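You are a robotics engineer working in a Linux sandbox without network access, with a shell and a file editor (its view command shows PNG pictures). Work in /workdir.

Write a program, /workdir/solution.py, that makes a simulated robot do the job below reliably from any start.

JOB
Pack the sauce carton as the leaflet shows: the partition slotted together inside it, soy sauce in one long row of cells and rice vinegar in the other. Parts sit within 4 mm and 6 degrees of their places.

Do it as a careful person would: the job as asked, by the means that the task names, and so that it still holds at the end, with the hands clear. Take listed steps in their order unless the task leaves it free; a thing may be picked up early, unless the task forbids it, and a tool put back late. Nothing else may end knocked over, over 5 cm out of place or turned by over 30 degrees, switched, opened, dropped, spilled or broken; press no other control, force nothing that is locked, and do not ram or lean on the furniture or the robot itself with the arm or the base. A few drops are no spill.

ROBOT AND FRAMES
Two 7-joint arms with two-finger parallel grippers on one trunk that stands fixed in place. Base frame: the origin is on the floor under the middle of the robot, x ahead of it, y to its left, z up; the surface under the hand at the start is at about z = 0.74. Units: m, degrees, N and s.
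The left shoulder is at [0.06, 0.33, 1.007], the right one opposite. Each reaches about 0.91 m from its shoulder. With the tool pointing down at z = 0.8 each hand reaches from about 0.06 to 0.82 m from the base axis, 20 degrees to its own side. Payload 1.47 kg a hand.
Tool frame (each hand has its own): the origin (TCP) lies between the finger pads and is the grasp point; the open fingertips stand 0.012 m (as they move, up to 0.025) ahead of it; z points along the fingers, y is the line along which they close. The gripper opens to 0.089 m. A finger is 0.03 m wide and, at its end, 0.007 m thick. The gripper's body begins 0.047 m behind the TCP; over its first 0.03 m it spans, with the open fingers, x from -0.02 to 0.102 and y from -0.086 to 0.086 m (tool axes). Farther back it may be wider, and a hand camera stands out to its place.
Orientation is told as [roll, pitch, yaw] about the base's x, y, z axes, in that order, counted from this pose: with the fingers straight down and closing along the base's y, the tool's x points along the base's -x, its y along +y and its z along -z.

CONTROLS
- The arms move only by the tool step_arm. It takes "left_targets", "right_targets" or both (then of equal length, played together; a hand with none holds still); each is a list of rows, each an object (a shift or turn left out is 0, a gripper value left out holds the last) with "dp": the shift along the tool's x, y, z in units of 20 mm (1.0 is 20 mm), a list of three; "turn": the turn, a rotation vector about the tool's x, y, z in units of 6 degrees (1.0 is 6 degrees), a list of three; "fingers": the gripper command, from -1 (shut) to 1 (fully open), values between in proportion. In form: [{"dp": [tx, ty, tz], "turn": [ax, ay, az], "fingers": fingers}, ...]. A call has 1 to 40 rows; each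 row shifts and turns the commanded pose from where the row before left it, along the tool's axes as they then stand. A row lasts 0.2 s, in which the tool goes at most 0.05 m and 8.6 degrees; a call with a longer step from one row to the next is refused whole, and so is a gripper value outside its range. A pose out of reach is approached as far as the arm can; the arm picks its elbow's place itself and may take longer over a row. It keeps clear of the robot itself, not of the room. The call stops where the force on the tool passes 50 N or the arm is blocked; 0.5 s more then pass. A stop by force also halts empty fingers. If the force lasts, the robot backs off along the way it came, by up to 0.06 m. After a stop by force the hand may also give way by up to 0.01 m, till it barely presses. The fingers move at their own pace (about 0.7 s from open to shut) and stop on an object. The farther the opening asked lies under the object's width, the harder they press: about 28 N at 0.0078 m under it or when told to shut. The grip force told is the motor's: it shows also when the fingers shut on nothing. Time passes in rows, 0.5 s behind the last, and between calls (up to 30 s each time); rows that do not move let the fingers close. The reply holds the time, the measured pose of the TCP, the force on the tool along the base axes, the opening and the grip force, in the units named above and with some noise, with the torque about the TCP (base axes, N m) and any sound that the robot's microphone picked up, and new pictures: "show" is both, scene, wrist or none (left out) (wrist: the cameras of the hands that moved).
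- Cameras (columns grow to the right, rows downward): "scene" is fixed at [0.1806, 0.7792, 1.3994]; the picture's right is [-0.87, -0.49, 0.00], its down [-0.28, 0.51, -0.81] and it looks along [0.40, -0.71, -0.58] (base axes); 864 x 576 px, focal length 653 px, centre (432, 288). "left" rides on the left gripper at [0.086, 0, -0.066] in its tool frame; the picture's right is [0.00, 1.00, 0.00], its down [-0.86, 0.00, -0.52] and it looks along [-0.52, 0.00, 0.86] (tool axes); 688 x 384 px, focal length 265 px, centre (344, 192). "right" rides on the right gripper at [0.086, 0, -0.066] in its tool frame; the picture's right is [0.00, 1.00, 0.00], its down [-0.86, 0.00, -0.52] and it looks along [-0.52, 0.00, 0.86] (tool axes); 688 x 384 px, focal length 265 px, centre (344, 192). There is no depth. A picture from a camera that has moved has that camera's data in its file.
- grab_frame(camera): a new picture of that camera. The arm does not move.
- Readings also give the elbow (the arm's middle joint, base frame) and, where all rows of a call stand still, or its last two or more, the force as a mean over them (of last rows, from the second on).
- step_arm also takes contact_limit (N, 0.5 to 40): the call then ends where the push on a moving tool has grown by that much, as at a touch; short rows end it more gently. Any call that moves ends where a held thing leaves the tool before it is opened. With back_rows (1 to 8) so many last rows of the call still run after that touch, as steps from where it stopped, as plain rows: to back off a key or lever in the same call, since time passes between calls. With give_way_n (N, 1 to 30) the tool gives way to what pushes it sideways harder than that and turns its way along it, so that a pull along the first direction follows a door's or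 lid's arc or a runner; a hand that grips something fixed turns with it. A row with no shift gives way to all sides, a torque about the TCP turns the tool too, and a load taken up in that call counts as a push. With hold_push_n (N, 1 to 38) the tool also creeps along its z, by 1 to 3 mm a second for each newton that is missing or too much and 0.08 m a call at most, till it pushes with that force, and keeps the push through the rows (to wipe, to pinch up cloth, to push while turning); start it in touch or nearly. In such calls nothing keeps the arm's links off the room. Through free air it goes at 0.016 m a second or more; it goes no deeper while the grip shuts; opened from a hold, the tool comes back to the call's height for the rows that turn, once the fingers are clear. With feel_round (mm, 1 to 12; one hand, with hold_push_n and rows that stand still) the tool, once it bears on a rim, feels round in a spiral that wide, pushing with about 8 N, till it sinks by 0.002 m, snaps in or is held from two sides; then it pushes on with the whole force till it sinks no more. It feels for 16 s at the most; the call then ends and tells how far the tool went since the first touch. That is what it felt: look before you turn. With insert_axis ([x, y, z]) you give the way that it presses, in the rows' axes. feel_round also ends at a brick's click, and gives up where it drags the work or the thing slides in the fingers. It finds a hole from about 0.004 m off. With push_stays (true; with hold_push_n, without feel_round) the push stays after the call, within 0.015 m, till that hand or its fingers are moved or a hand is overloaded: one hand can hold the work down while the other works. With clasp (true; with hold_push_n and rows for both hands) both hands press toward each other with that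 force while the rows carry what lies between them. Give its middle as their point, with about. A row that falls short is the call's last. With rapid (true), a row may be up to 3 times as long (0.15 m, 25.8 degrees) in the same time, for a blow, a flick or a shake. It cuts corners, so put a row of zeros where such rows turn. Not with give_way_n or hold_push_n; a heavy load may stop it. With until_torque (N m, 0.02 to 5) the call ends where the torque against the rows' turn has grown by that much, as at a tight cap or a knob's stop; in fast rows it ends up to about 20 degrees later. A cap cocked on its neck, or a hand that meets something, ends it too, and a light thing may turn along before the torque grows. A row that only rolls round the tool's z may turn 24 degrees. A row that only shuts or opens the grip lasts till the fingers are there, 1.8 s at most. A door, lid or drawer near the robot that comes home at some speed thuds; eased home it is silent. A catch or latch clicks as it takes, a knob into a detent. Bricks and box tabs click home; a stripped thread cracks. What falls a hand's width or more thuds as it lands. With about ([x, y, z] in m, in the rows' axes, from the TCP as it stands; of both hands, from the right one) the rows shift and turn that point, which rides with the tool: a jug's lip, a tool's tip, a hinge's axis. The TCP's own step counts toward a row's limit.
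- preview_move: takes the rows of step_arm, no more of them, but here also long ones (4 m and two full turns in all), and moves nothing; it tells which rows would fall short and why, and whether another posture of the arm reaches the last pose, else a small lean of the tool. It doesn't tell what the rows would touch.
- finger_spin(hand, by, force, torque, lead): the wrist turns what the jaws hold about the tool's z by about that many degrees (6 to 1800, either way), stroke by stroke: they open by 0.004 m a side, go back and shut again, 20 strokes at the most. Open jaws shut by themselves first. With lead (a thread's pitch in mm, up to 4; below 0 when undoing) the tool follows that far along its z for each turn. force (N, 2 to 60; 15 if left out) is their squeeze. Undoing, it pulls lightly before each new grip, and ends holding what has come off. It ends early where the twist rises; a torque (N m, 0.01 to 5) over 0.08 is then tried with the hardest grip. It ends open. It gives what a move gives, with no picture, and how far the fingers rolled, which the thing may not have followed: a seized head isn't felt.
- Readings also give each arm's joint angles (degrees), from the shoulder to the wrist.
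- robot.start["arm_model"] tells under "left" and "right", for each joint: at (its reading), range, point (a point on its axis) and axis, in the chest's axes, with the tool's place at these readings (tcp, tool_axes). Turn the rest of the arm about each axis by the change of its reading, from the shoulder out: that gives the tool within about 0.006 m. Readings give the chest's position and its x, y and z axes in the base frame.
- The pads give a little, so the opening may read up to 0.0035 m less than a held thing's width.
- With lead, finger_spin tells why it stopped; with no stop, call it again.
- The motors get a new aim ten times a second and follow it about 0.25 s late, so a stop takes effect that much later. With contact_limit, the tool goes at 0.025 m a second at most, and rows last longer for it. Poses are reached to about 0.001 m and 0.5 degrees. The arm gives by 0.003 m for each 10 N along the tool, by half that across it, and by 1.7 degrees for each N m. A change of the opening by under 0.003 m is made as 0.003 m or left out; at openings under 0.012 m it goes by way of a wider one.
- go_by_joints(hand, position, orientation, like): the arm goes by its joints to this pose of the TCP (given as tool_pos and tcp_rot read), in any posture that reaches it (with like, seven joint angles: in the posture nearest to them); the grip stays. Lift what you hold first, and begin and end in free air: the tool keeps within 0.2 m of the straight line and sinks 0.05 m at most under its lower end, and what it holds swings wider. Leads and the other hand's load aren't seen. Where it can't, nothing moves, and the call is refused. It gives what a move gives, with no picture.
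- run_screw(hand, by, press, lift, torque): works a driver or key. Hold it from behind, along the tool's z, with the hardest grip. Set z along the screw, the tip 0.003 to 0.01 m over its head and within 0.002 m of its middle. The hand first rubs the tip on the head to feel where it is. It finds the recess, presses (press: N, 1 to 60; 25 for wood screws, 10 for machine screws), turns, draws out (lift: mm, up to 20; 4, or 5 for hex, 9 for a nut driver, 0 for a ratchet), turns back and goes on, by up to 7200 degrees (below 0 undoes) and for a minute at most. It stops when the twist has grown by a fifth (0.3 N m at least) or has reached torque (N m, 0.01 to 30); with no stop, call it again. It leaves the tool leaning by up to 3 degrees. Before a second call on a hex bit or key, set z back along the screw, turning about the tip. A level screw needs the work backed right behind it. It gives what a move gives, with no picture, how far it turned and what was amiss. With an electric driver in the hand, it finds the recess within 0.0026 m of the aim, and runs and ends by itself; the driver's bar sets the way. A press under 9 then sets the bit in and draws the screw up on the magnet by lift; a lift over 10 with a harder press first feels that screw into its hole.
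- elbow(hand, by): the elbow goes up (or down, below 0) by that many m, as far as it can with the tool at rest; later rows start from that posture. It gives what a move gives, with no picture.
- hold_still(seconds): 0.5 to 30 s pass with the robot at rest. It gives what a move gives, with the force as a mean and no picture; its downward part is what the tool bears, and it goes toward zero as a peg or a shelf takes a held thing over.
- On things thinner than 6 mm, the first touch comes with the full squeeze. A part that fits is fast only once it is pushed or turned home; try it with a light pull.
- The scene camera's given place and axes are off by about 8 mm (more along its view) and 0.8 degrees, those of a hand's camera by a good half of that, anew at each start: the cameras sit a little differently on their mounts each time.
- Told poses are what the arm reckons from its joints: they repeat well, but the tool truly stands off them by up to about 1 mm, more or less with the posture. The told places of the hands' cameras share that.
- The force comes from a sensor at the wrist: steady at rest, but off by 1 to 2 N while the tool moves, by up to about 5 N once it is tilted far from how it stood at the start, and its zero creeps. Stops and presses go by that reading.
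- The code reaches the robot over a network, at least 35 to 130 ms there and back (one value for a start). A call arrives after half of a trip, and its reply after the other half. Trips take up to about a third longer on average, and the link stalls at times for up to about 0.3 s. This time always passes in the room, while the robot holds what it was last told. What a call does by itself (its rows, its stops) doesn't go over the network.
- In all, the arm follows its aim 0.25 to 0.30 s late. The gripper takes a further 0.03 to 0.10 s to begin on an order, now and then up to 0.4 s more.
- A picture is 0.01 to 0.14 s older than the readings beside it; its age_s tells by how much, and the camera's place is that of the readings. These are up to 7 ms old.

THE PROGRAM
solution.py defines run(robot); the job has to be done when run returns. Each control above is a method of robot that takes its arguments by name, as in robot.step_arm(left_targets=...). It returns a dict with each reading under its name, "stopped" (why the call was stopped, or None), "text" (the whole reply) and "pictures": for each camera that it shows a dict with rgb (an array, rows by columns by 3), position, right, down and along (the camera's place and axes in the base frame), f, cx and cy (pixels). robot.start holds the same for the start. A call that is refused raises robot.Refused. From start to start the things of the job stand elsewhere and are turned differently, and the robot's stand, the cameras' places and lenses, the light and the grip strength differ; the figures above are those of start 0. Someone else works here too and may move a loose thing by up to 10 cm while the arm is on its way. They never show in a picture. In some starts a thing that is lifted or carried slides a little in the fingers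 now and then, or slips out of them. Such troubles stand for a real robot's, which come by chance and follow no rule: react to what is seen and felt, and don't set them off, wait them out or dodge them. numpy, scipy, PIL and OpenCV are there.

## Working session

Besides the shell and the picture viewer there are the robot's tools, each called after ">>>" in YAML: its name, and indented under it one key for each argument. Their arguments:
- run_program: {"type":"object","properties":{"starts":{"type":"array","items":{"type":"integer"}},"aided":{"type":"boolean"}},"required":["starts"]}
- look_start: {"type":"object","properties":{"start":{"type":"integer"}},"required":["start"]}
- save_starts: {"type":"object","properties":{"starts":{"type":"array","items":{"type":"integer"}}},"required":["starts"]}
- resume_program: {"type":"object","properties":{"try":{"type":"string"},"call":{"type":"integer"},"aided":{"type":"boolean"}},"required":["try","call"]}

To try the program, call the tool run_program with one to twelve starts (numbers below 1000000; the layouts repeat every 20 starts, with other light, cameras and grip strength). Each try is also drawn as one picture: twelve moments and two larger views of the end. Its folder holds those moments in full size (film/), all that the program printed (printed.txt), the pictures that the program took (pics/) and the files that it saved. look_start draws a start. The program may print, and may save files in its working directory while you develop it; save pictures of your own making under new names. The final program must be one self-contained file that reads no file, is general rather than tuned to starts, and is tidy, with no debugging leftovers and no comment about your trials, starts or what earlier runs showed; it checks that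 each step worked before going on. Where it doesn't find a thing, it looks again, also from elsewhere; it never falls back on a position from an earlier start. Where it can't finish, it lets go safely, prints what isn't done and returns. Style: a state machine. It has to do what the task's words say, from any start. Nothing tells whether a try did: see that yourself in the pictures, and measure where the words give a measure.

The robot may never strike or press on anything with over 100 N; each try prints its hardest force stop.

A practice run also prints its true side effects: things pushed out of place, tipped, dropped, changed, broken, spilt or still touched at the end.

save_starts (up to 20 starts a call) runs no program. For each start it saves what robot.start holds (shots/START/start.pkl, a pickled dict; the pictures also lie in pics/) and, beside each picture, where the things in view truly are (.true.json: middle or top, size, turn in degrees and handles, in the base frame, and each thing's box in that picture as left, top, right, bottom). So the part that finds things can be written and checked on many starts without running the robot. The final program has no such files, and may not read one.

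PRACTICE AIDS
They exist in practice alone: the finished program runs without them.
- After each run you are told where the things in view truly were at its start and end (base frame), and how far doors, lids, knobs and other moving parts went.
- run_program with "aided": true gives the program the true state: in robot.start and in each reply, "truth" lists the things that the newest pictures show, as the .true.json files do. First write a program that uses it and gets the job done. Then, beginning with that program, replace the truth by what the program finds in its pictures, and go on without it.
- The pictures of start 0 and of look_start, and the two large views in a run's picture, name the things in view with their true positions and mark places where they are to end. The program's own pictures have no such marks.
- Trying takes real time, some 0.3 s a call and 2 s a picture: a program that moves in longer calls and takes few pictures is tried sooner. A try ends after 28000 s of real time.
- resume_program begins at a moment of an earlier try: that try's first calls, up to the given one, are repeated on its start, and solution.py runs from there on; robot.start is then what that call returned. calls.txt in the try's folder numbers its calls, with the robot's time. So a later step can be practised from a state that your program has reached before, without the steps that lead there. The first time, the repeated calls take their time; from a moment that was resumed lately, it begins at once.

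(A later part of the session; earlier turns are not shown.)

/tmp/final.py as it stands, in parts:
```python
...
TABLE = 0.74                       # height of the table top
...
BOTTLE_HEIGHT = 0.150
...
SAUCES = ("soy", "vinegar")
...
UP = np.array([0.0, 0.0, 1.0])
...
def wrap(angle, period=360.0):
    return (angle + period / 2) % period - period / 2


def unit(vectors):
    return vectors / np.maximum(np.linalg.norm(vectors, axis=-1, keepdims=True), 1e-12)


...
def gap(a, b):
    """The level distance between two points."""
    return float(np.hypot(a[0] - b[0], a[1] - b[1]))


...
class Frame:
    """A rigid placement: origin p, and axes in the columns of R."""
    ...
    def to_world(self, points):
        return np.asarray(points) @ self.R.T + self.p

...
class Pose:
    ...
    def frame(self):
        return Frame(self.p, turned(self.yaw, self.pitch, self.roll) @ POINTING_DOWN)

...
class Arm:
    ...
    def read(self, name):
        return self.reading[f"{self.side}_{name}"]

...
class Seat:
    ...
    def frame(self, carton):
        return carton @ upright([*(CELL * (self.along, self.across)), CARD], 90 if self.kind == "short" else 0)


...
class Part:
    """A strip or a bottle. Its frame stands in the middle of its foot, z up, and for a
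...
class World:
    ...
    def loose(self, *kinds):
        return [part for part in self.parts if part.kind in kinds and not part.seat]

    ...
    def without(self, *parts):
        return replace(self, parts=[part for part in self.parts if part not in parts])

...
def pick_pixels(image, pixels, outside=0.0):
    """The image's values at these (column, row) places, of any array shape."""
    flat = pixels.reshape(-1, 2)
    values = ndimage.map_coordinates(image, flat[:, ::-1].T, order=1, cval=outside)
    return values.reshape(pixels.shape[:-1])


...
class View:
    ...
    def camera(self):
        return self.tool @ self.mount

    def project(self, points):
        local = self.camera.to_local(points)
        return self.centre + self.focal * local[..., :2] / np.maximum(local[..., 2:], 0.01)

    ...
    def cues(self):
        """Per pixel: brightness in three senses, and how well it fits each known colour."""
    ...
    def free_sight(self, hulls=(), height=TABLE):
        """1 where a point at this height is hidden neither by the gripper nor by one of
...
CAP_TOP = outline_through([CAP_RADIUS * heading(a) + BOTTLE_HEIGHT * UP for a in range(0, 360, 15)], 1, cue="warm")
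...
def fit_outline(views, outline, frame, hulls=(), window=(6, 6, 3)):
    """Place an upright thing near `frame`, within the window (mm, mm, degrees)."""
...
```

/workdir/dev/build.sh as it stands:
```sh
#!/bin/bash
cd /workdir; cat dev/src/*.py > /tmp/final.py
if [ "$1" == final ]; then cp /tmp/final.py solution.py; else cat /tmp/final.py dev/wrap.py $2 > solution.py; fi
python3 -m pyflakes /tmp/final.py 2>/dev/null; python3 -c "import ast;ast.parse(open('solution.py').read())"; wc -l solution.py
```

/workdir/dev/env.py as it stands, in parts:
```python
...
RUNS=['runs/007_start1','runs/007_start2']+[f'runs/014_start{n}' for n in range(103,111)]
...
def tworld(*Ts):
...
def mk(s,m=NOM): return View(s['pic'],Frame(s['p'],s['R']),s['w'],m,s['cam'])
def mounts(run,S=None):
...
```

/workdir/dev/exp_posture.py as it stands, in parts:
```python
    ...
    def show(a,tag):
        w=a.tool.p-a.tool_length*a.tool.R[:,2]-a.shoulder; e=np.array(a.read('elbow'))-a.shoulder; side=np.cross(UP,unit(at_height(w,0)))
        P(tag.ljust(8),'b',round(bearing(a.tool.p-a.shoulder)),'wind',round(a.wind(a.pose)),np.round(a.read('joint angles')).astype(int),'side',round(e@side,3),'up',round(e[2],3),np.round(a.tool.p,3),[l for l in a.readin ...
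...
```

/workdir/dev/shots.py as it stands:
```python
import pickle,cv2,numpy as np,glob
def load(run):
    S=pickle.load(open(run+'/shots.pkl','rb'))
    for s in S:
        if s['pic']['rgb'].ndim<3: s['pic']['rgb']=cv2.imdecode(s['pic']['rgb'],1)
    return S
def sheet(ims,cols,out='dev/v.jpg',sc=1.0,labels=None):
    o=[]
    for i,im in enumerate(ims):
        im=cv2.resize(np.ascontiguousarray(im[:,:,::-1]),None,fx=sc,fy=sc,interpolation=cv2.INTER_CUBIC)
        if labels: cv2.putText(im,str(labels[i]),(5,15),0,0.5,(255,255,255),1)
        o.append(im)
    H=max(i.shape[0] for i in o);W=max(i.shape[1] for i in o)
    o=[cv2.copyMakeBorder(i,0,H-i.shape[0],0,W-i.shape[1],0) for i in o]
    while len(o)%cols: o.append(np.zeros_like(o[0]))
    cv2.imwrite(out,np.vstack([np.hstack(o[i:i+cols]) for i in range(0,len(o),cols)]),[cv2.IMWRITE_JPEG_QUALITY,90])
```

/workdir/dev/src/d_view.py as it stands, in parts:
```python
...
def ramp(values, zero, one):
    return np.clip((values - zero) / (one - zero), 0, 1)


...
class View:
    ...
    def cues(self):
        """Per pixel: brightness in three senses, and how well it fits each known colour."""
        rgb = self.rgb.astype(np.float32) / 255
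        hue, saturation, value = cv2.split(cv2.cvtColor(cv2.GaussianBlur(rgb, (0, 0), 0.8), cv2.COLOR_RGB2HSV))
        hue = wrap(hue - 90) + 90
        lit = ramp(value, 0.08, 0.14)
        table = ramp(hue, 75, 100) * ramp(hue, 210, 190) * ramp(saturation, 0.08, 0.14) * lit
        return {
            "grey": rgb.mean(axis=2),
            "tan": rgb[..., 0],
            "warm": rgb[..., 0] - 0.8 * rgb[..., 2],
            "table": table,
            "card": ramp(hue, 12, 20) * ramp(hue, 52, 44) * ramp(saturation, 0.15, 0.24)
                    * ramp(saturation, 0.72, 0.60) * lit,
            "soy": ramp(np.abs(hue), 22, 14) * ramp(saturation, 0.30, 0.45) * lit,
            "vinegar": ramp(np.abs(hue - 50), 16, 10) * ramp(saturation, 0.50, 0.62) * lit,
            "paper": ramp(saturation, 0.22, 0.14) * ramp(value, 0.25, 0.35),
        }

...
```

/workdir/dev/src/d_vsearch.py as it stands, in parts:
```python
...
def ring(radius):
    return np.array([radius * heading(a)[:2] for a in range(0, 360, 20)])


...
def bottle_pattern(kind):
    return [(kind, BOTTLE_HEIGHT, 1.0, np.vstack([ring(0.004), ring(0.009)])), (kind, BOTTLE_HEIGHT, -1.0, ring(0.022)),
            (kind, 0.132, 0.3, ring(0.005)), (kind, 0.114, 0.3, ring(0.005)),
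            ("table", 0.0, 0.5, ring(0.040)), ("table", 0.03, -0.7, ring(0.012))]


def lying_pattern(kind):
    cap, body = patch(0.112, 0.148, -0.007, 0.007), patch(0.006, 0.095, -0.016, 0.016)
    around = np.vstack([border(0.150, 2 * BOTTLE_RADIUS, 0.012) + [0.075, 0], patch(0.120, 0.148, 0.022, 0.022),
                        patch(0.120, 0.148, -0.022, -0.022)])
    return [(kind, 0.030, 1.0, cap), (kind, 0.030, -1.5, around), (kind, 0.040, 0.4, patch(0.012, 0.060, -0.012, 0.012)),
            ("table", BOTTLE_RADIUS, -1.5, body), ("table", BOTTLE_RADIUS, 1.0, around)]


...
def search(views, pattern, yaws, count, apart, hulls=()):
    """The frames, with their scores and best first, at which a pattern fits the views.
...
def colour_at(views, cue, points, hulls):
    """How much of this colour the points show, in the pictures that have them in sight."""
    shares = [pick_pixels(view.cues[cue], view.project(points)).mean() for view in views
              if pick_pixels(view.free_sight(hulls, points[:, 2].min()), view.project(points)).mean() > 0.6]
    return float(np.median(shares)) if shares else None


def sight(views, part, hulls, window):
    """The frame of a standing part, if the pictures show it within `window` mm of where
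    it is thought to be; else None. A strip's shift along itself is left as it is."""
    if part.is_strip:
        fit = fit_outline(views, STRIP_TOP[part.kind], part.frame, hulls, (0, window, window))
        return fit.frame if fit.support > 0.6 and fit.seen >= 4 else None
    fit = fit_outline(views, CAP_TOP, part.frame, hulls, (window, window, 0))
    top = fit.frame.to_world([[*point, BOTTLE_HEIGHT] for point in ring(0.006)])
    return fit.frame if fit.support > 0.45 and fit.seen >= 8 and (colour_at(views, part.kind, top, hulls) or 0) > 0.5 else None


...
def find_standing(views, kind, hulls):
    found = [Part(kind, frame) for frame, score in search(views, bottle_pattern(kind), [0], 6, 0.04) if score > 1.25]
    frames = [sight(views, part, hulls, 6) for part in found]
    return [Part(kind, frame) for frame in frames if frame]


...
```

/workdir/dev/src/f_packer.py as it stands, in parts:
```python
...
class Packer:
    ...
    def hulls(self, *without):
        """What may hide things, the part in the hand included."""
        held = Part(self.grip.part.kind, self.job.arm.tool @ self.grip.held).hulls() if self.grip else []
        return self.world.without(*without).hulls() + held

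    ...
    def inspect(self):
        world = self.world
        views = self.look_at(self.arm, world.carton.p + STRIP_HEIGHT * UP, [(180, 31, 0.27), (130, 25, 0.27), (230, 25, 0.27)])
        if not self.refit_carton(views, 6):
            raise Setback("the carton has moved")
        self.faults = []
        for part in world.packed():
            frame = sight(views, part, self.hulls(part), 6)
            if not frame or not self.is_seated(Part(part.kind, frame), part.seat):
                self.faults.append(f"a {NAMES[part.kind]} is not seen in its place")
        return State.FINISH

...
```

```bash
cd /workdir && cat > /tmp/t1.py <<'E'
exec(open('dev/env.py').read())
S=load('runs/017_start42')
M={c:Frame(*[s for s in S if s['cam']==c][-1]['mount']) for c in('left','right')}
for rng in (list(range(0,14)),list(range(0,6))+list(range(14,20))+list(range(25,36)),list(range(127,136)),list(range(127,133))+list(range(136,142))+list(range(145,154))):
    V=[mk(S[i],M[S[i]['cam']]) for i in rng]
    W=tworld(*[S[i]['truth'] for i in rng])
    print(rng)
    for kind in SAUCES:
        T=[p for p in W.parts if p.kind==kind]
        for f,sc in search(V,bottle_pattern(kind),[0],8,0.04):
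            d=min(gap(f.p,p.frame.p) for p in T)
            part=Part(kind,f)
            fit=fit_outline(V,CAP_TOP,f,(),(6,6,0))
            top = fit.frame.to_world([[*point, BOTTLE_HEIGHT] for point in ring(0.006)])
            print('  ',kind,np.round(f.p[:2],3),'score %.2f'%sc,'d %.0f'%(d*1e3),'supp %.2f seen %d'%(fit.support,fit.seen),'col',colour_at(V,kind,top,()))
E
python3 /tmp/t1.py
```

```text
[0, 1, 2, 3, 4, 5, 6, 7, 8, 9, 10, 11, 12, 13]
   soy [ 0.356 -0.5  ] score 1.61 d 3 supp 1.00 seen 25 col 1.0
   soy [ 0.412 -0.324] score 1.55 d 4 supp 0.94 seen 88 col 1.0
   soy [ 0.52 -0.34] score 1.50 d 5 supp 0.93 seen 103 col 1.0
   soy [ 0.564 -0.184] score 1.47 d 7 supp 0.93 seen 143 col 1.0
   soy [ 0.564 -0.488] score 0.50 d 150 supp 1.00 seen 48 col 0.0
   soy [ 0.288 -0.348] score 0.49 d 124 supp 0.96 seen 72 col 0.0
   soy [ 0.42  -0.548] score 0.46 d 83 supp 0.08 seen 24 col 0.0
   soy [ 0.66  -0.336] score 0.46 d 142 supp 0.97 seen 90 col 0.0
   vinegar [ 0.568 -0.488] score 1.83 d 4 supp 1.00 seen 48 col 1.0
   vinegar [ 0.652 -0.332] score 1.68 d 1 supp 0.97 seen 90 col 1.0
   vinegar [ 0.292 -0.344] score 1.66 d 4 supp 0.96 seen 72 col 1.0
   vinegar [1.036 0.436] score 1.23 d 859 supp 0.00 seen 11 col 1.0
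   vinegar [0.236 0.468] score 1.14 d 813 supp 0.01 seen 16 col 1.0
   vinegar [0.708 0.664] score 1.08 d 998 supp 0.01 seen 13 col 0.8888888955116272
   vinegar [ 0.432 -0.516] score 1.07 d 11 supp 0.54 seen 24 col 0.5827422142028809
   vinegar [0.26  0.744] score 0.96 d 1088 supp 0.00 seen 15 col 1.0
[0, 1, 2, 3, 4, 5, 14, 15, 16, 17, 18, 19, 25, 26, 27, 28, 29, 30, 31, 32, 33, 34, 35]
   soy [ 0.356 -0.496] score 1.46 d 4 supp 0.99 seen 72 col 1.0
   soy [ 0.564 -0.188] score 1.39 d 3 supp 0.92 seen 215 col 1.0
   soy [ 0.408 -0.324] score 1.38 d 4 supp 0.95 seen 132 col 1.0
   soy [ 0.52  -0.344] score 1.24 d 2 supp 0.94 seen 200 col 1.0
   soy [ 0.572 -0.488] score 0.50 d 153 supp 0.98 seen 132 col 0.0
   soy [ 0.288 -0.344] score 0.45 d 123 supp 0.97 seen 120 col 0.0
   soy [ 0.656 -0.336] score 0.43 d 138 supp 0.92 seen 168 col 0.0
   soy [ 0.716 -0.272] score 0.36 d 171 supp 0.10 seen 168 col 0.0
   vinegar [ 0.572 -0.488] score 1.64 d 2 supp 0.98 seen 132 col 1.0
   vinegar [ 0.652 -0.332] score 1.63 d 1 supp 0.92 seen 168 col 1.0
   vinegar [ 0.292 -0.344] score 1.45 d 4 supp 0.97 seen 120 col 1.0
   vinegar [1.036 0.436] score 1.14 d 859 supp 0.00 seen 25 col 0.9722222089767456
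   vinegar [ 0.42  -0.524] score 1.12 d 7 supp 1.00 seen 72 col 1.0
   vinegar [0.208 0.72 ] score 1.10 d 1067 supp 0.25 seen 12 col 1.0
   vinegar [ 1.036 -0.548] score 1.08 d 441 supp 0.01 seen 14 col 1.0
   vinegar [1.036 0.312] score 1.08 d 750 supp 0.00 seen 13 col None
[127, 128, 129, 130, 131, 132, 133, 134, 135]
   soy [ 0.344 -0.164] score 1.63 d 6 supp 0.64 seen 120 col 1.0
   soy [ 0.472 -0.064] score 1.62 d 4 supp 0.43 seen 144 col 1.0
   soy [ 0.388 -0.132] score 1.59 d 6 supp 0.53 seen 138 col 1.0
   soy [ 0.432 -0.096] score 1.49 d 5 supp 0.49 seen 153 col 1.0
   soy [ 0.416 -0.544] score 0.50 d 384 supp 0.08 seen 24 col 0.0
   soy [ 0.304 -0.616] score 0.39 d 449 supp 0.29 seen 14 col None
   soy [0.4   0.548] score 0.36 d 620 supp 0.00 seen 13 col 0.0
   soy [0.988 0.64 ] score 0.36 d 874 supp 0.00 seen 0 col None
   vinegar [ 0.352 -0.088] score 1.56 d 2 supp 0.63 seen 120 col 1.0
   vinegar [ 0.444 -0.024] score 1.56 d 4 supp 0.49 seen 153 col 1.0
   vinegar [ 0.392 -0.052] score 1.44 d 4 supp 0.51 seen 144 col 1.0
   vinegar [1.036 0.428] score 1.21 d 745 supp 0.00 seen 12 col 1.0
   vinegar [ 0.432 -0.516] score 1.10 d 11 supp 1.00 seen 24 col 0.25169485807418823
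   vinegar [0.712 0.664] score 1.07 d 737 supp 0.00 seen 17 col 1.0
   vinegar [0.268 0.744] score 0.96 d 784 supp 0.00 seen 15 col 1.0
   vinegar [0.7   0.744] score 0.94 d 808 supp 0.09 seen 16 col 1.0
[127, 128, 129, 130, 131, 132, 136, 137, 138, 139, 140, 141, 145, 146, 147, 148, 149, 150, 151, 152, 153]
   soy [ 0.432 -0.1  ] score 1.54 d 2 supp 0.43 seen 292 col 1.0
   soy [ 0.34  -0.172] score 1.41 d 4 supp 0.61 seen 201 col 1.0
   soy [ 0.472 -0.064] score 1.38 d 4 supp 0.38 seen 330 col 1.0
   soy [ 0.384 -0.14 ] score 1.37 d 4 supp 0.51 seen 246 col 1.0
   soy [ 0.716 -0.272] score 0.38 d 316 supp 0.06 seen 168 col 0.0
   soy [ 0.96  -0.756] score 0.35 d 843 supp 0.00 seen 0 col None
   soy [ 0.44  -0.008] score 0.34 d 69 supp 0.21 seen 314 col 0.0
   soy [ 0.284 -0.12 ] score 0.33 d 74 supp 0.06 seen 175 col 0.0
   vinegar [ 0.444 -0.02 ] score 1.60 d 3 supp 0.39 seen 317 col 1.0
   vinegar [ 0.348 -0.088] score 1.54 d 2 supp 0.55 seen 211 col 1.0
   vinegar [ 0.396 -0.052] score 1.46 d 3 supp 0.47 seen 274 col 1.0
   vinegar [1.04  0.432] score 1.14 d 751 supp 0.00 seen 24 col 1.0
   vinegar [ 0.428 -0.528] score 1.11 d 2 supp 1.00 seen 72 col 1.0
   vinegar [0.208 0.724] score 1.10 d 781 supp 0.17 seen 12 col 1.0
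   vinegar [ 1.032 -0.552] score 1.08 d 606 supp 0.00 seen 14 col 0.8333333134651184
   vinegar [1.044 0.304] score 1.07 d 685 supp 0.00 seen 14 col 1.0
```

```bash
cd /workdir && cat > /tmp/t2.py <<'E'
exec(open('dev/env.py').read())
S=load('runs/017_start42')
M={c:Frame(*[s for s in S if s['cam']==c][-1]['mount']) for c in('left','right')}
ims=[];lab=[]
for i in list(range(127,133))+list(range(136,142))+list(range(145,151)):
    if S[i]['cam']=='right':
        v=mk(S[i],M['right']); im=v.rgb.copy(); u=v.project(np.array([0.427,-0.526,0.89])); cv2.circle(im,tuple(u.astype(int)),20,(255,0,255),1); ims.append(im); lab.append(i)
sheet(ims,3,labels=lab,sc=0.8)
E
python3 /tmp/t2.py
```

```text
(no output)
```

View /workdir/dev/v.jpg

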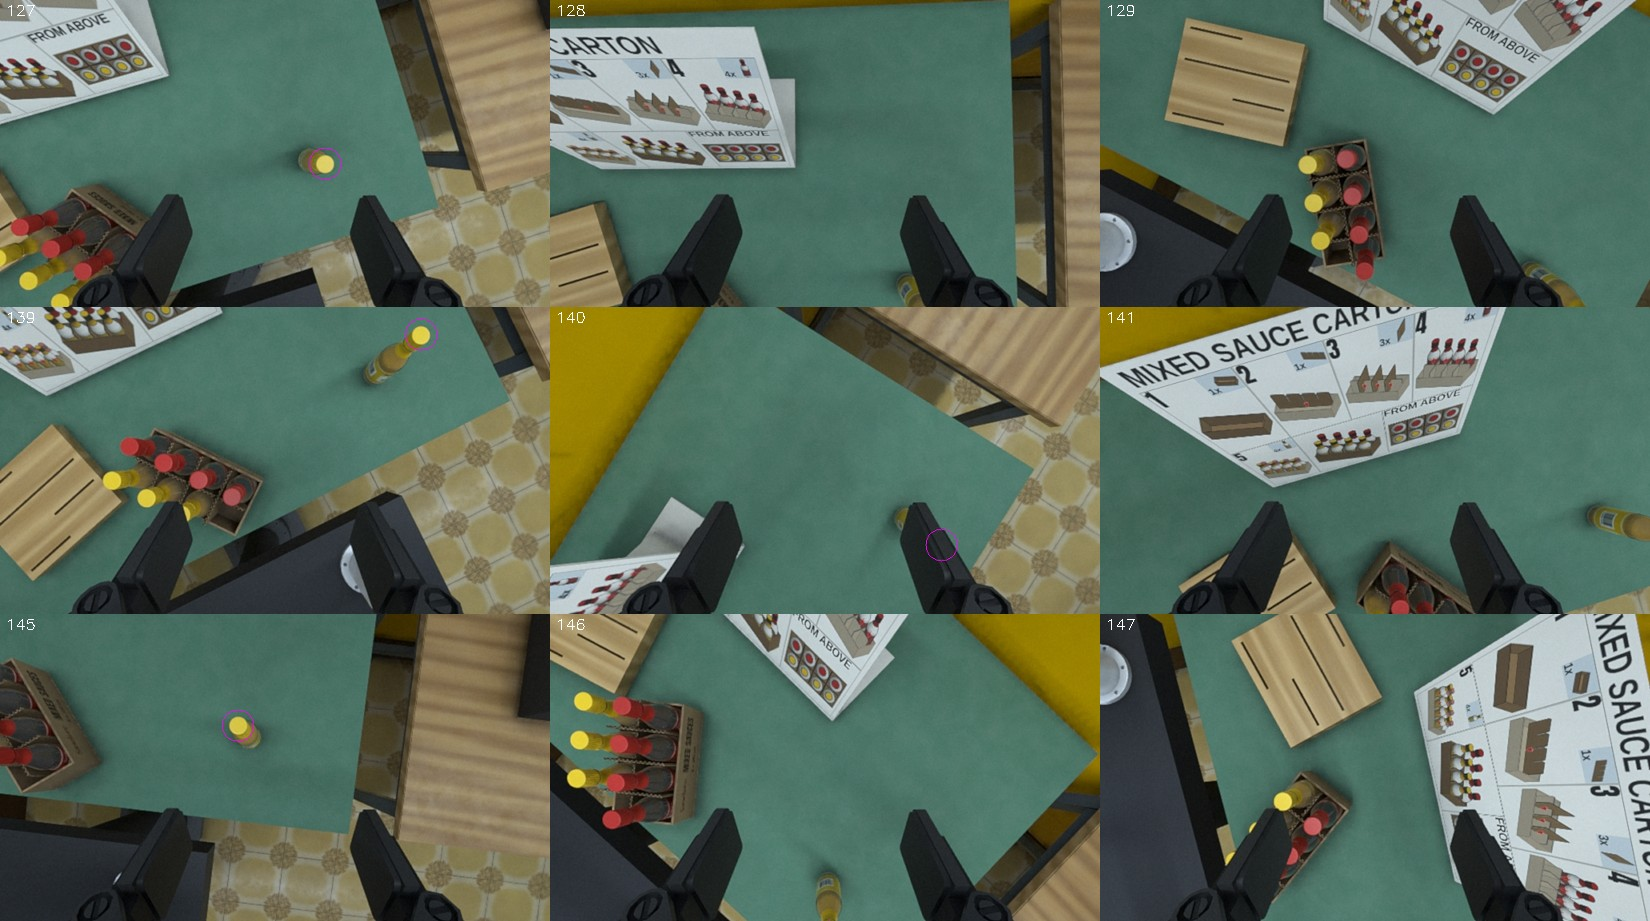

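```bash
cd /workdir && cat > /tmp/t3.py <<'E'
exec(open('dev/env.py').read())
S=load('runs/017_start42')
M={c:Frame(*[s for s in S if s['cam']==c][-1]['mount']) for c in('left','right')}
rng=list(range(127,136))
P=np.array([0.427,-0.526,TABLE])
for i in rng:
    v=mk(S[i],M[S[i]['cam']]); out=[]
    for cue,h,w,pts in bottle_pattern('vinegar'):
        X=np.c_[pts+P[:2],np.full(len(pts),TABLE+h)]
        u=v.project(X); fs=pick_pixels(v.free_sight((),TABLE+h),u).mean(); out.append('%.2f/%.2f'%(pick_pixels(v.cues[cue],u).mean(),fs))
    print(i,S[i]['cam'],out,'steep %.2f'%unit(v.camera.p-P-0.15*UP)[2])
v=mk(S[127],M['right']); u=v.project(P+0.15*UP).astype(int); print(v.rgb[u[1],u[0]], cv2.cvtColor(v.rgb[u[1]:u[1]+1,u[0]:u[0]+1].astype(np.float32)/255,cv2.COLOR_RGB2HSV))
E
python3 /tmp/t3.py
```

```text
127 right ['0.25/1.00', '0.13/1.00', '0.29/1.00', '0.40/1.00', '0.83/1.00', '0.00/1.00'] steep 0.97
128 right ['0.00/0.00', '0.00/0.00', '0.00/0.00', '0.00/0.00', '0.67/0.67', '0.22/0.78'] steep 0.68
129 right ['0.00/0.00', '0.00/0.00', '0.00/0.00', '0.00/0.00', '0.47/0.33', '0.36/0.22'] steep 0.59
130 left ['0.00/0.00', '0.00/0.00', '0.00/0.00', '0.00/0.00', '0.00/0.00', '0.00/0.00'] steep 0.33
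131 left ['0.00/0.00', '0.00/0.00', '0.00/0.00', '0.00/0.00', '0.00/0.00', '0.00/0.00'] steep 0.41
132 left ['0.00/0.00', '0.00/0.00', '0.00/0.00', '0.00/0.00', '0.50/0.50', '0.00/0.00'] steep 0.50
133 left ['0.00/0.00', '0.00/0.00', '0.00/0.00', '0.00/0.00', '0.00/0.00', '0.00/0.00'] steep 0.39
134 left ['0.00/0.00', '0.00/0.00', '0.00/0.00', '0.00/0.00', '0.00/0.00', '0.00/0.00'] steep 0.36
135 left ['0.00/0.00', '0.00/0.00', '0.00/0.00', '0.00/0.00', '0.00/0.00', '0.00/0.00'] steep 0.35
[221 206 104] [[[52.30768    0.5294117  0.8666667]]]
```

```bash
cd /workdir && cat > /tmp/t4.py <<'E'
exec(open('dev/env.py').read())
import collections
D=collections.defaultdict(list)
for run in RUNS+['runs/017_start41','runs/017_start42']:
    S=load(run)
    M={c:Frame(*[s for s in S if s['cam']==c][-1]['mount']) for c in('left','right')} if '017' in run else mounts(run,S)
    R=collections.defaultdict(list)
    for s in S:
        if s['tag'] not in('survey','carton','holder','examine') and not s['tag'].startswith('pick') : continue
        v=mk(s,M[s['cam']]); W=tworld([t for t in s['truth'] if t.get('tilt',0)<3])
        hsv=cv2.cvtColor(cv2.GaussianBlur(v.rgb.astype(np.float32)/255,(0,0),0.8),cv2.COLOR_RGB2HSV)
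        def add(name,X,hulls):
            u=v.project(X); ok=pick_pixels(v.free_sight(hulls,X[:,2].min()),u)>0.9
            if ok.mean()>0.9 and unit(v.camera.p-X[0])[2]>0.5:
                u=np.rint(u[ok]).astype(int); c=hsv[u[:,1],u[:,0]].copy(); c[:,0]=wrap(c[:,0]-90)+90; R[name].append(np.median(c,axis=0))
        for p in W.parts:
            if not p.is_strip: add(p.kind,p.frame.to_world([[*q,BOTTLE_HEIGHT] for q in ring(0.005)]),W.without(p).hulls())
        if W.holder is not None: add('holder',W.holder.to_world([[*q,0.026] for q in ring(0.01)+[-0.06,-0.03]]),W.hulls())
    print(run,' | '.join('%s n%d h %.0f..%.0f s %.2f..%.2f v %.2f..%.2f'%(k,len(x),*np.percentile(x,[0,100],axis=0).T.ravel()) for k,x in sorted(R.items())))
E
python3 /tmp/t4.py
```

```text
runs/007_start1 holder n5 h 34..36 s 0.42..0.46 v 0.45..0.60 | soy n12 h 1..2 s 0.48..0.73 v 0.64..0.77 | vinegar n16 h 47..49 s 0.60..0.79 v 0.74..0.95
runs/007_start2 holder n5 h 43..45 s 0.26..0.35 v 0.47..0.57 | soy n12 h -4..1 s 0.45..0.71 v 0.58..0.73 | vinegar n9 h 51..55 s 0.58..0.77 v 0.77..0.90
runs/014_start103 holder n5 h 35..37 s 0.40..0.46 v 0.44..0.54 | soy n15 h 0..3 s 0.51..0.73 v 0.57..0.74 | vinegar n11 h 47..50 s 0.59..0.80 v 0.71..0.82
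runs/014_start104 holder n3 h 37..37 s 0.38..0.41 v 0.49..0.51 | soy n22 h -0..2 s 0.50..0.76 v 0.54..0.78 | vinegar n22 h 46..50 s 0.58..0.81 v 0.66..0.91
runs/014_start105 holder n5 h 35..37 s 0.35..0.44 v 0.47..0.57 | soy n9 h -2..2 s 0.44..0.73 v 0.59..0.73 | vinegar n17 h 47..50 s 0.55..0.80 v 0.66..0.87
runs/014_start106 holder n3 h 35..36 s 0.42..0.44 v 0.41..0.48 | soy n14 h 1..3 s 0.60..0.74 v 0.52..0.68 | vinegar n24 h 46..49 s 0.60..0.81 v 0.60..0.83
runs/014_start107 holder n5 h 36..38 s 0.39..0.44 v 0.44..0.60 | soy n14 h 1..2 s 0.47..0.73 v 0.51..0.73 | vinegar n16 h 49..51 s 0.61..0.78 v 0.64..0.89
runs/014_start108 holder n7 h 34..38 s 0.40..0.47 v 0.47..0.62 | soy n14 h -0..2 s 0.52..0.73 v 0.53..0.70 | vinegar n16 h 46..51 s 0.56..0.79 v 0.63..0.87
runs/014_start109 holder n3 h 34..34 s 0.45..0.45 v 0.38..0.47 | soy n15 h 0..3 s 0.48..0.69 v 0.56..0.70 | vinegar n7 h 46..52 s 0.60..0.79 v 0.71..0.86
runs/014_start110 holder n3 h 36..36 s 0.39..0.41 v 0.43..0.54 | soy n15 h -0..1 s 0.51..0.72 v 0.52..0.68 | vinegar n9 h 49..51 s 0.58..0.78 v 0.65..0.83
runs/017_start41 holder n10 h 35..36 s 0.38..0.43 v 0.41..0.49 | soy n23 h -1..2 s 0.31..0.75 v 0.18..0.73 | vinegar n31 h 45..49 s 0.38..0.81 v 0.23..0.84
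runs/017_start42 holder n37 h 33..43 s 0.35..0.48 v 0.48..0.70 | soy n167 h -16..2 s 0.28..0.73 v 0.21..0.82 | vinegar n107 h 45..54 s 0.32..0.79 v 0.26..0.98
```

```bash
cd /workdir && python3 - <<'E'
import re
def sub(f,a,b):
    s=open(f).read(); assert s.count(a)==1,(f,a,s.count(a)); open(f,'w').write(s.replace(a,b))
sub('dev/src/d_view.py','''            "soy": ramp(np.abs(hue), 22, 14) * ramp(saturation, 0.30, 0.45) * lit,
            "vinegar": ramp(np.abs(hue - 50), 16, 10) * ramp(saturation, 0.50, 0.62) * lit,''',
'''            "soy": ramp(np.abs(hue), 22, 14) * ramp(saturation, 0.28, 0.40) * lit,
            "vinegar": ramp(np.abs(hue - 51), 17, 11) * ramp(saturation + 0.02 * np.minimum(hue - 48, 4), 0.40, 0.50) * lit,''')
sub('dev/src/d_vsearch.py','''[0], 6, 0.04) if score > 1.25]
    frames = [sight(views, part, hulls, 6) for part in found]''','''[0], 12, 0.04) if score > 0.9]
    frames = [sight(views, part, hulls, 10) for part in found]''')
E
cat > /tmp/t5.py <<'E'
exec(open('dev/env.py').read())
for run in RUNS+['runs/017_start41','runs/017_start42']:
    S=load(run)
    M={c:Frame(*[s for s in S if s['cam']==c][-1]['mount']) for c in('left','right')} if '017' in run else mounts(run,S)
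    pre=[s for s in S[:16] if s['tag'] in('survey','carton','holder','examine')]
    V=[mk(s,M[s['cam']]) for s in pre]; W=tworld(*[s['truth'] for s in pre]); H=W.without(*W.loose(*SAUCES)).hulls()
    out=[]
    for kind in SAUCES:
        T=W.loose(kind); t=time.time()
        sc=[s for f,s in search(V,bottle_pattern(kind),[0],6,0.04)]
        F=find_standing(V,kind,H)
        out.append('%s %s found %s | lying %.2f'%(kind,np.round(sc,2),[round(min(gap(f.frame.p,p.frame.p) for p in T)*1e3) for f in F],search(V, lying_pattern(kind), range(0, 360, 6), 1, 0.05, W.hulls())[0][1]))
    print(run,*out)
E
python3 /tmp/t5.py
```

```text
runs/007_start1 soy [1.78 1.62 1.58 1.57 0.5  0.5 ] found [0, 0, 1, 0] | lying 0.77 vinegar [1.88 1.84 1.83 1.79 1.06 1.03] found [0, 1, 0, 1] | lying 1.27
runs/007_start2 soy [1.58 1.57 1.41 1.36 0.5  0.42] found [1, 1, 1, 1] | lying 0.77 vinegar [1.81 1.59 1.53 1.5  1.08 1.06] found [0, 1, 0, 0] | lying 1.32
runs/014_start103 soy [1.81 1.74 1.71 1.59 0.5  0.5 ] found [0, 1, 0, 1] | lying 0.77 vinegar [1.79 1.77 1.76 1.72 1.09 1.02] found [1, 0, 1, 1] | lying 1.17
runs/014_start104 soy [1.76 1.76 1.73 1.7  0.52 0.5 ] found [1, 1, 1, 1] | lying 0.84 vinegar [1.86 1.84 1.79 1.73 1.05 0.96] found [0, 0, 2, 1] | lying 1.12
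runs/014_start105 soy [1.72 1.64 1.63 1.61 0.8  0.73] found [1, 2, 1, 0] | lying 0.80 vinegar [1.83 1.83 1.77 1.7  1.11 1.  ] found [1, 1, 1, 1] | lying 1.15
runs/014_start106 soy [1.85 1.82 1.8  1.75 0.5  0.5 ] found [0, 0, 1, 1] | lying 0.76 vinegar [1.84 1.84 1.82 1.81 1.1  1.08] found [1, 1, 0, 0] | lying 1.38
runs/014_start107 soy [1.78 1.75 1.75 1.5  0.5  0.49] found [1, 1, 1, 1] | lying 0.77 vinegar [1.84 1.8  1.79 1.69 1.23 1.1 ] found [1, 0, 1, 1] | lying 1.40
runs/014_start108 soy [1.78 1.71 1.68 1.55 0.61 0.6 ] found [0, 1, 1, 1] | lying 0.76 vinegar [1.87 1.76 1.76 1.74 1.1  1.03] found [1, 1, 1, 1] | lying 1.28
runs/014_start109 soy [1.76 1.73 1.53 1.51 0.57 0.5 ] found [0, 1, 1, 1] | lying 0.97 vinegar [1.71 1.69 1.68 1.56 1.24 1.14] found [1, 4, 1, 0, 431] | lying 1.32
runs/014_start110 soy [1.76 1.59 1.53 1.53 0.55 0.5 ] found [0, 1, 1, 0] | lying 0.88 vinegar [1.78 1.78 1.77 1.7  1.2  1.08] found [1, 0, 1, 1, 440] | lying 1.41
runs/017_start41 soy [1.82 1.66 1.62 1.62 0.62 0.5 ] found [1, 0, 0, 0] | lying 0.77 vinegar [1.86 1.84 1.81 1.77 1.01 1.  ] found [1, 1, 1, 1] | lying 1.20
runs/017_start42 soy [1.61 1.55 1.5  1.47 0.5  0.49] found [1, 1, 1, 0] | lying 0.78 vinegar [1.82 1.74 1.7  1.41 1.23 1.08] found [1, 1, 0, 0] | lying 1.32
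```

```bash
cd /workdir && cat > /tmp/t6.py <<'E'
exec(open('dev/env.py').read())
ims=[]
for run in ['runs/014_start109','runs/014_start110']:
    S=load(run); M=mounts(run,S)
    pre=[s for s in S[:16] if s['tag'] in('survey','carton','holder','examine')]
    V=[mk(s,M[s['cam']]) for s in pre]; W=tworld(*[s['truth'] for s in pre]); H=W.without(*W.loose(*SAUCES)).hulls()
    f=find_standing(V,'vinegar',H)[-1]; print(f.frame.p)
    fit=fit_outline(V,CAP_TOP,f.frame,H,(3,3,0)); print(fit.seen,fit.support)
    for v in V:
        u=v.project(f.frame.p+0.15*UP)
        if 0<u[0]<688 and 0<u[1]<384:
            im=v.rgb.copy(); cv2.circle(im,tuple(u.astype(int)),20,(255,0,255),1); ims.append(im)
sheet(ims[:6],3,sc=0.7)
E
python3 /tmp/t6.py
```

```text
[ 0.82144754 -0.64211745  0.74      ]
24 0.5968642880519232
[ 0.93563504 -0.59049172  0.74      ]
15 0.5357760826746623
```

View /workdir/dev/v.jpg

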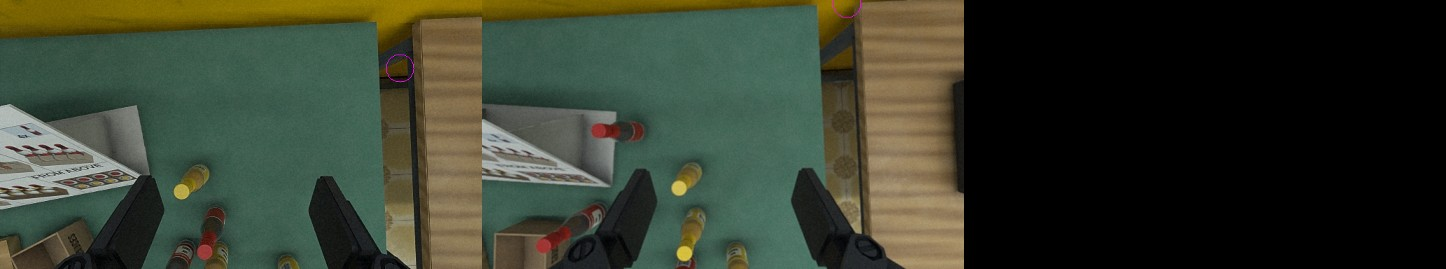

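```bash
cd /workdir && cat > dev/sub.py <<'E'
def sub(f,a,b):
    f='/workdir/dev/'+f if not f.startswith('/') else f
    s=open(f).read(); assert s.count(a)==1,(f,a,s.count(a)); open(f,'w').write(s.replace(a,b))
E
python3 - <<'E'
exec(open('/workdir/dev/sub.py').read())
sub('src/d_vsearch.py','def sight(views, part, hulls, window):','def sight(views, part, hulls, window, support=0.45):')
sub('src/d_vsearch.py','fit.frame if fit.support > 0.45 and fit.seen >= 8','fit.frame if fit.support > support and fit.seen >= 8')
sub('src/d_vsearch.py','''    found = [Part(kind, frame) for frame, score in search(views, bottle_pattern(kind), [0], 12, 0.04) if score > 0.9]
    frames = [sight(views, part, hulls, 10) for part in found]
''','''    """The bottles of a kind that stand; the weaker a find, the clearer its cap must show."""
    frames = [sight(views, Part(kind, frame), hulls, 10, max(0.45, 2.0 - score))
              for frame, score in search(views, bottle_pattern(kind), [0], 12, 0.04) if score > 1.0]
''')
sub('src/f_packer.py','''            frame = sight(views, part, self.hulls(part), 6)
            if not frame or''','''            frame = sight(views, part, self.hulls(part), 6) or (part.is_strip and part.frame)
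            if not frame or''')
E
dev/build.sh
```

```text
1690 solution.py
```

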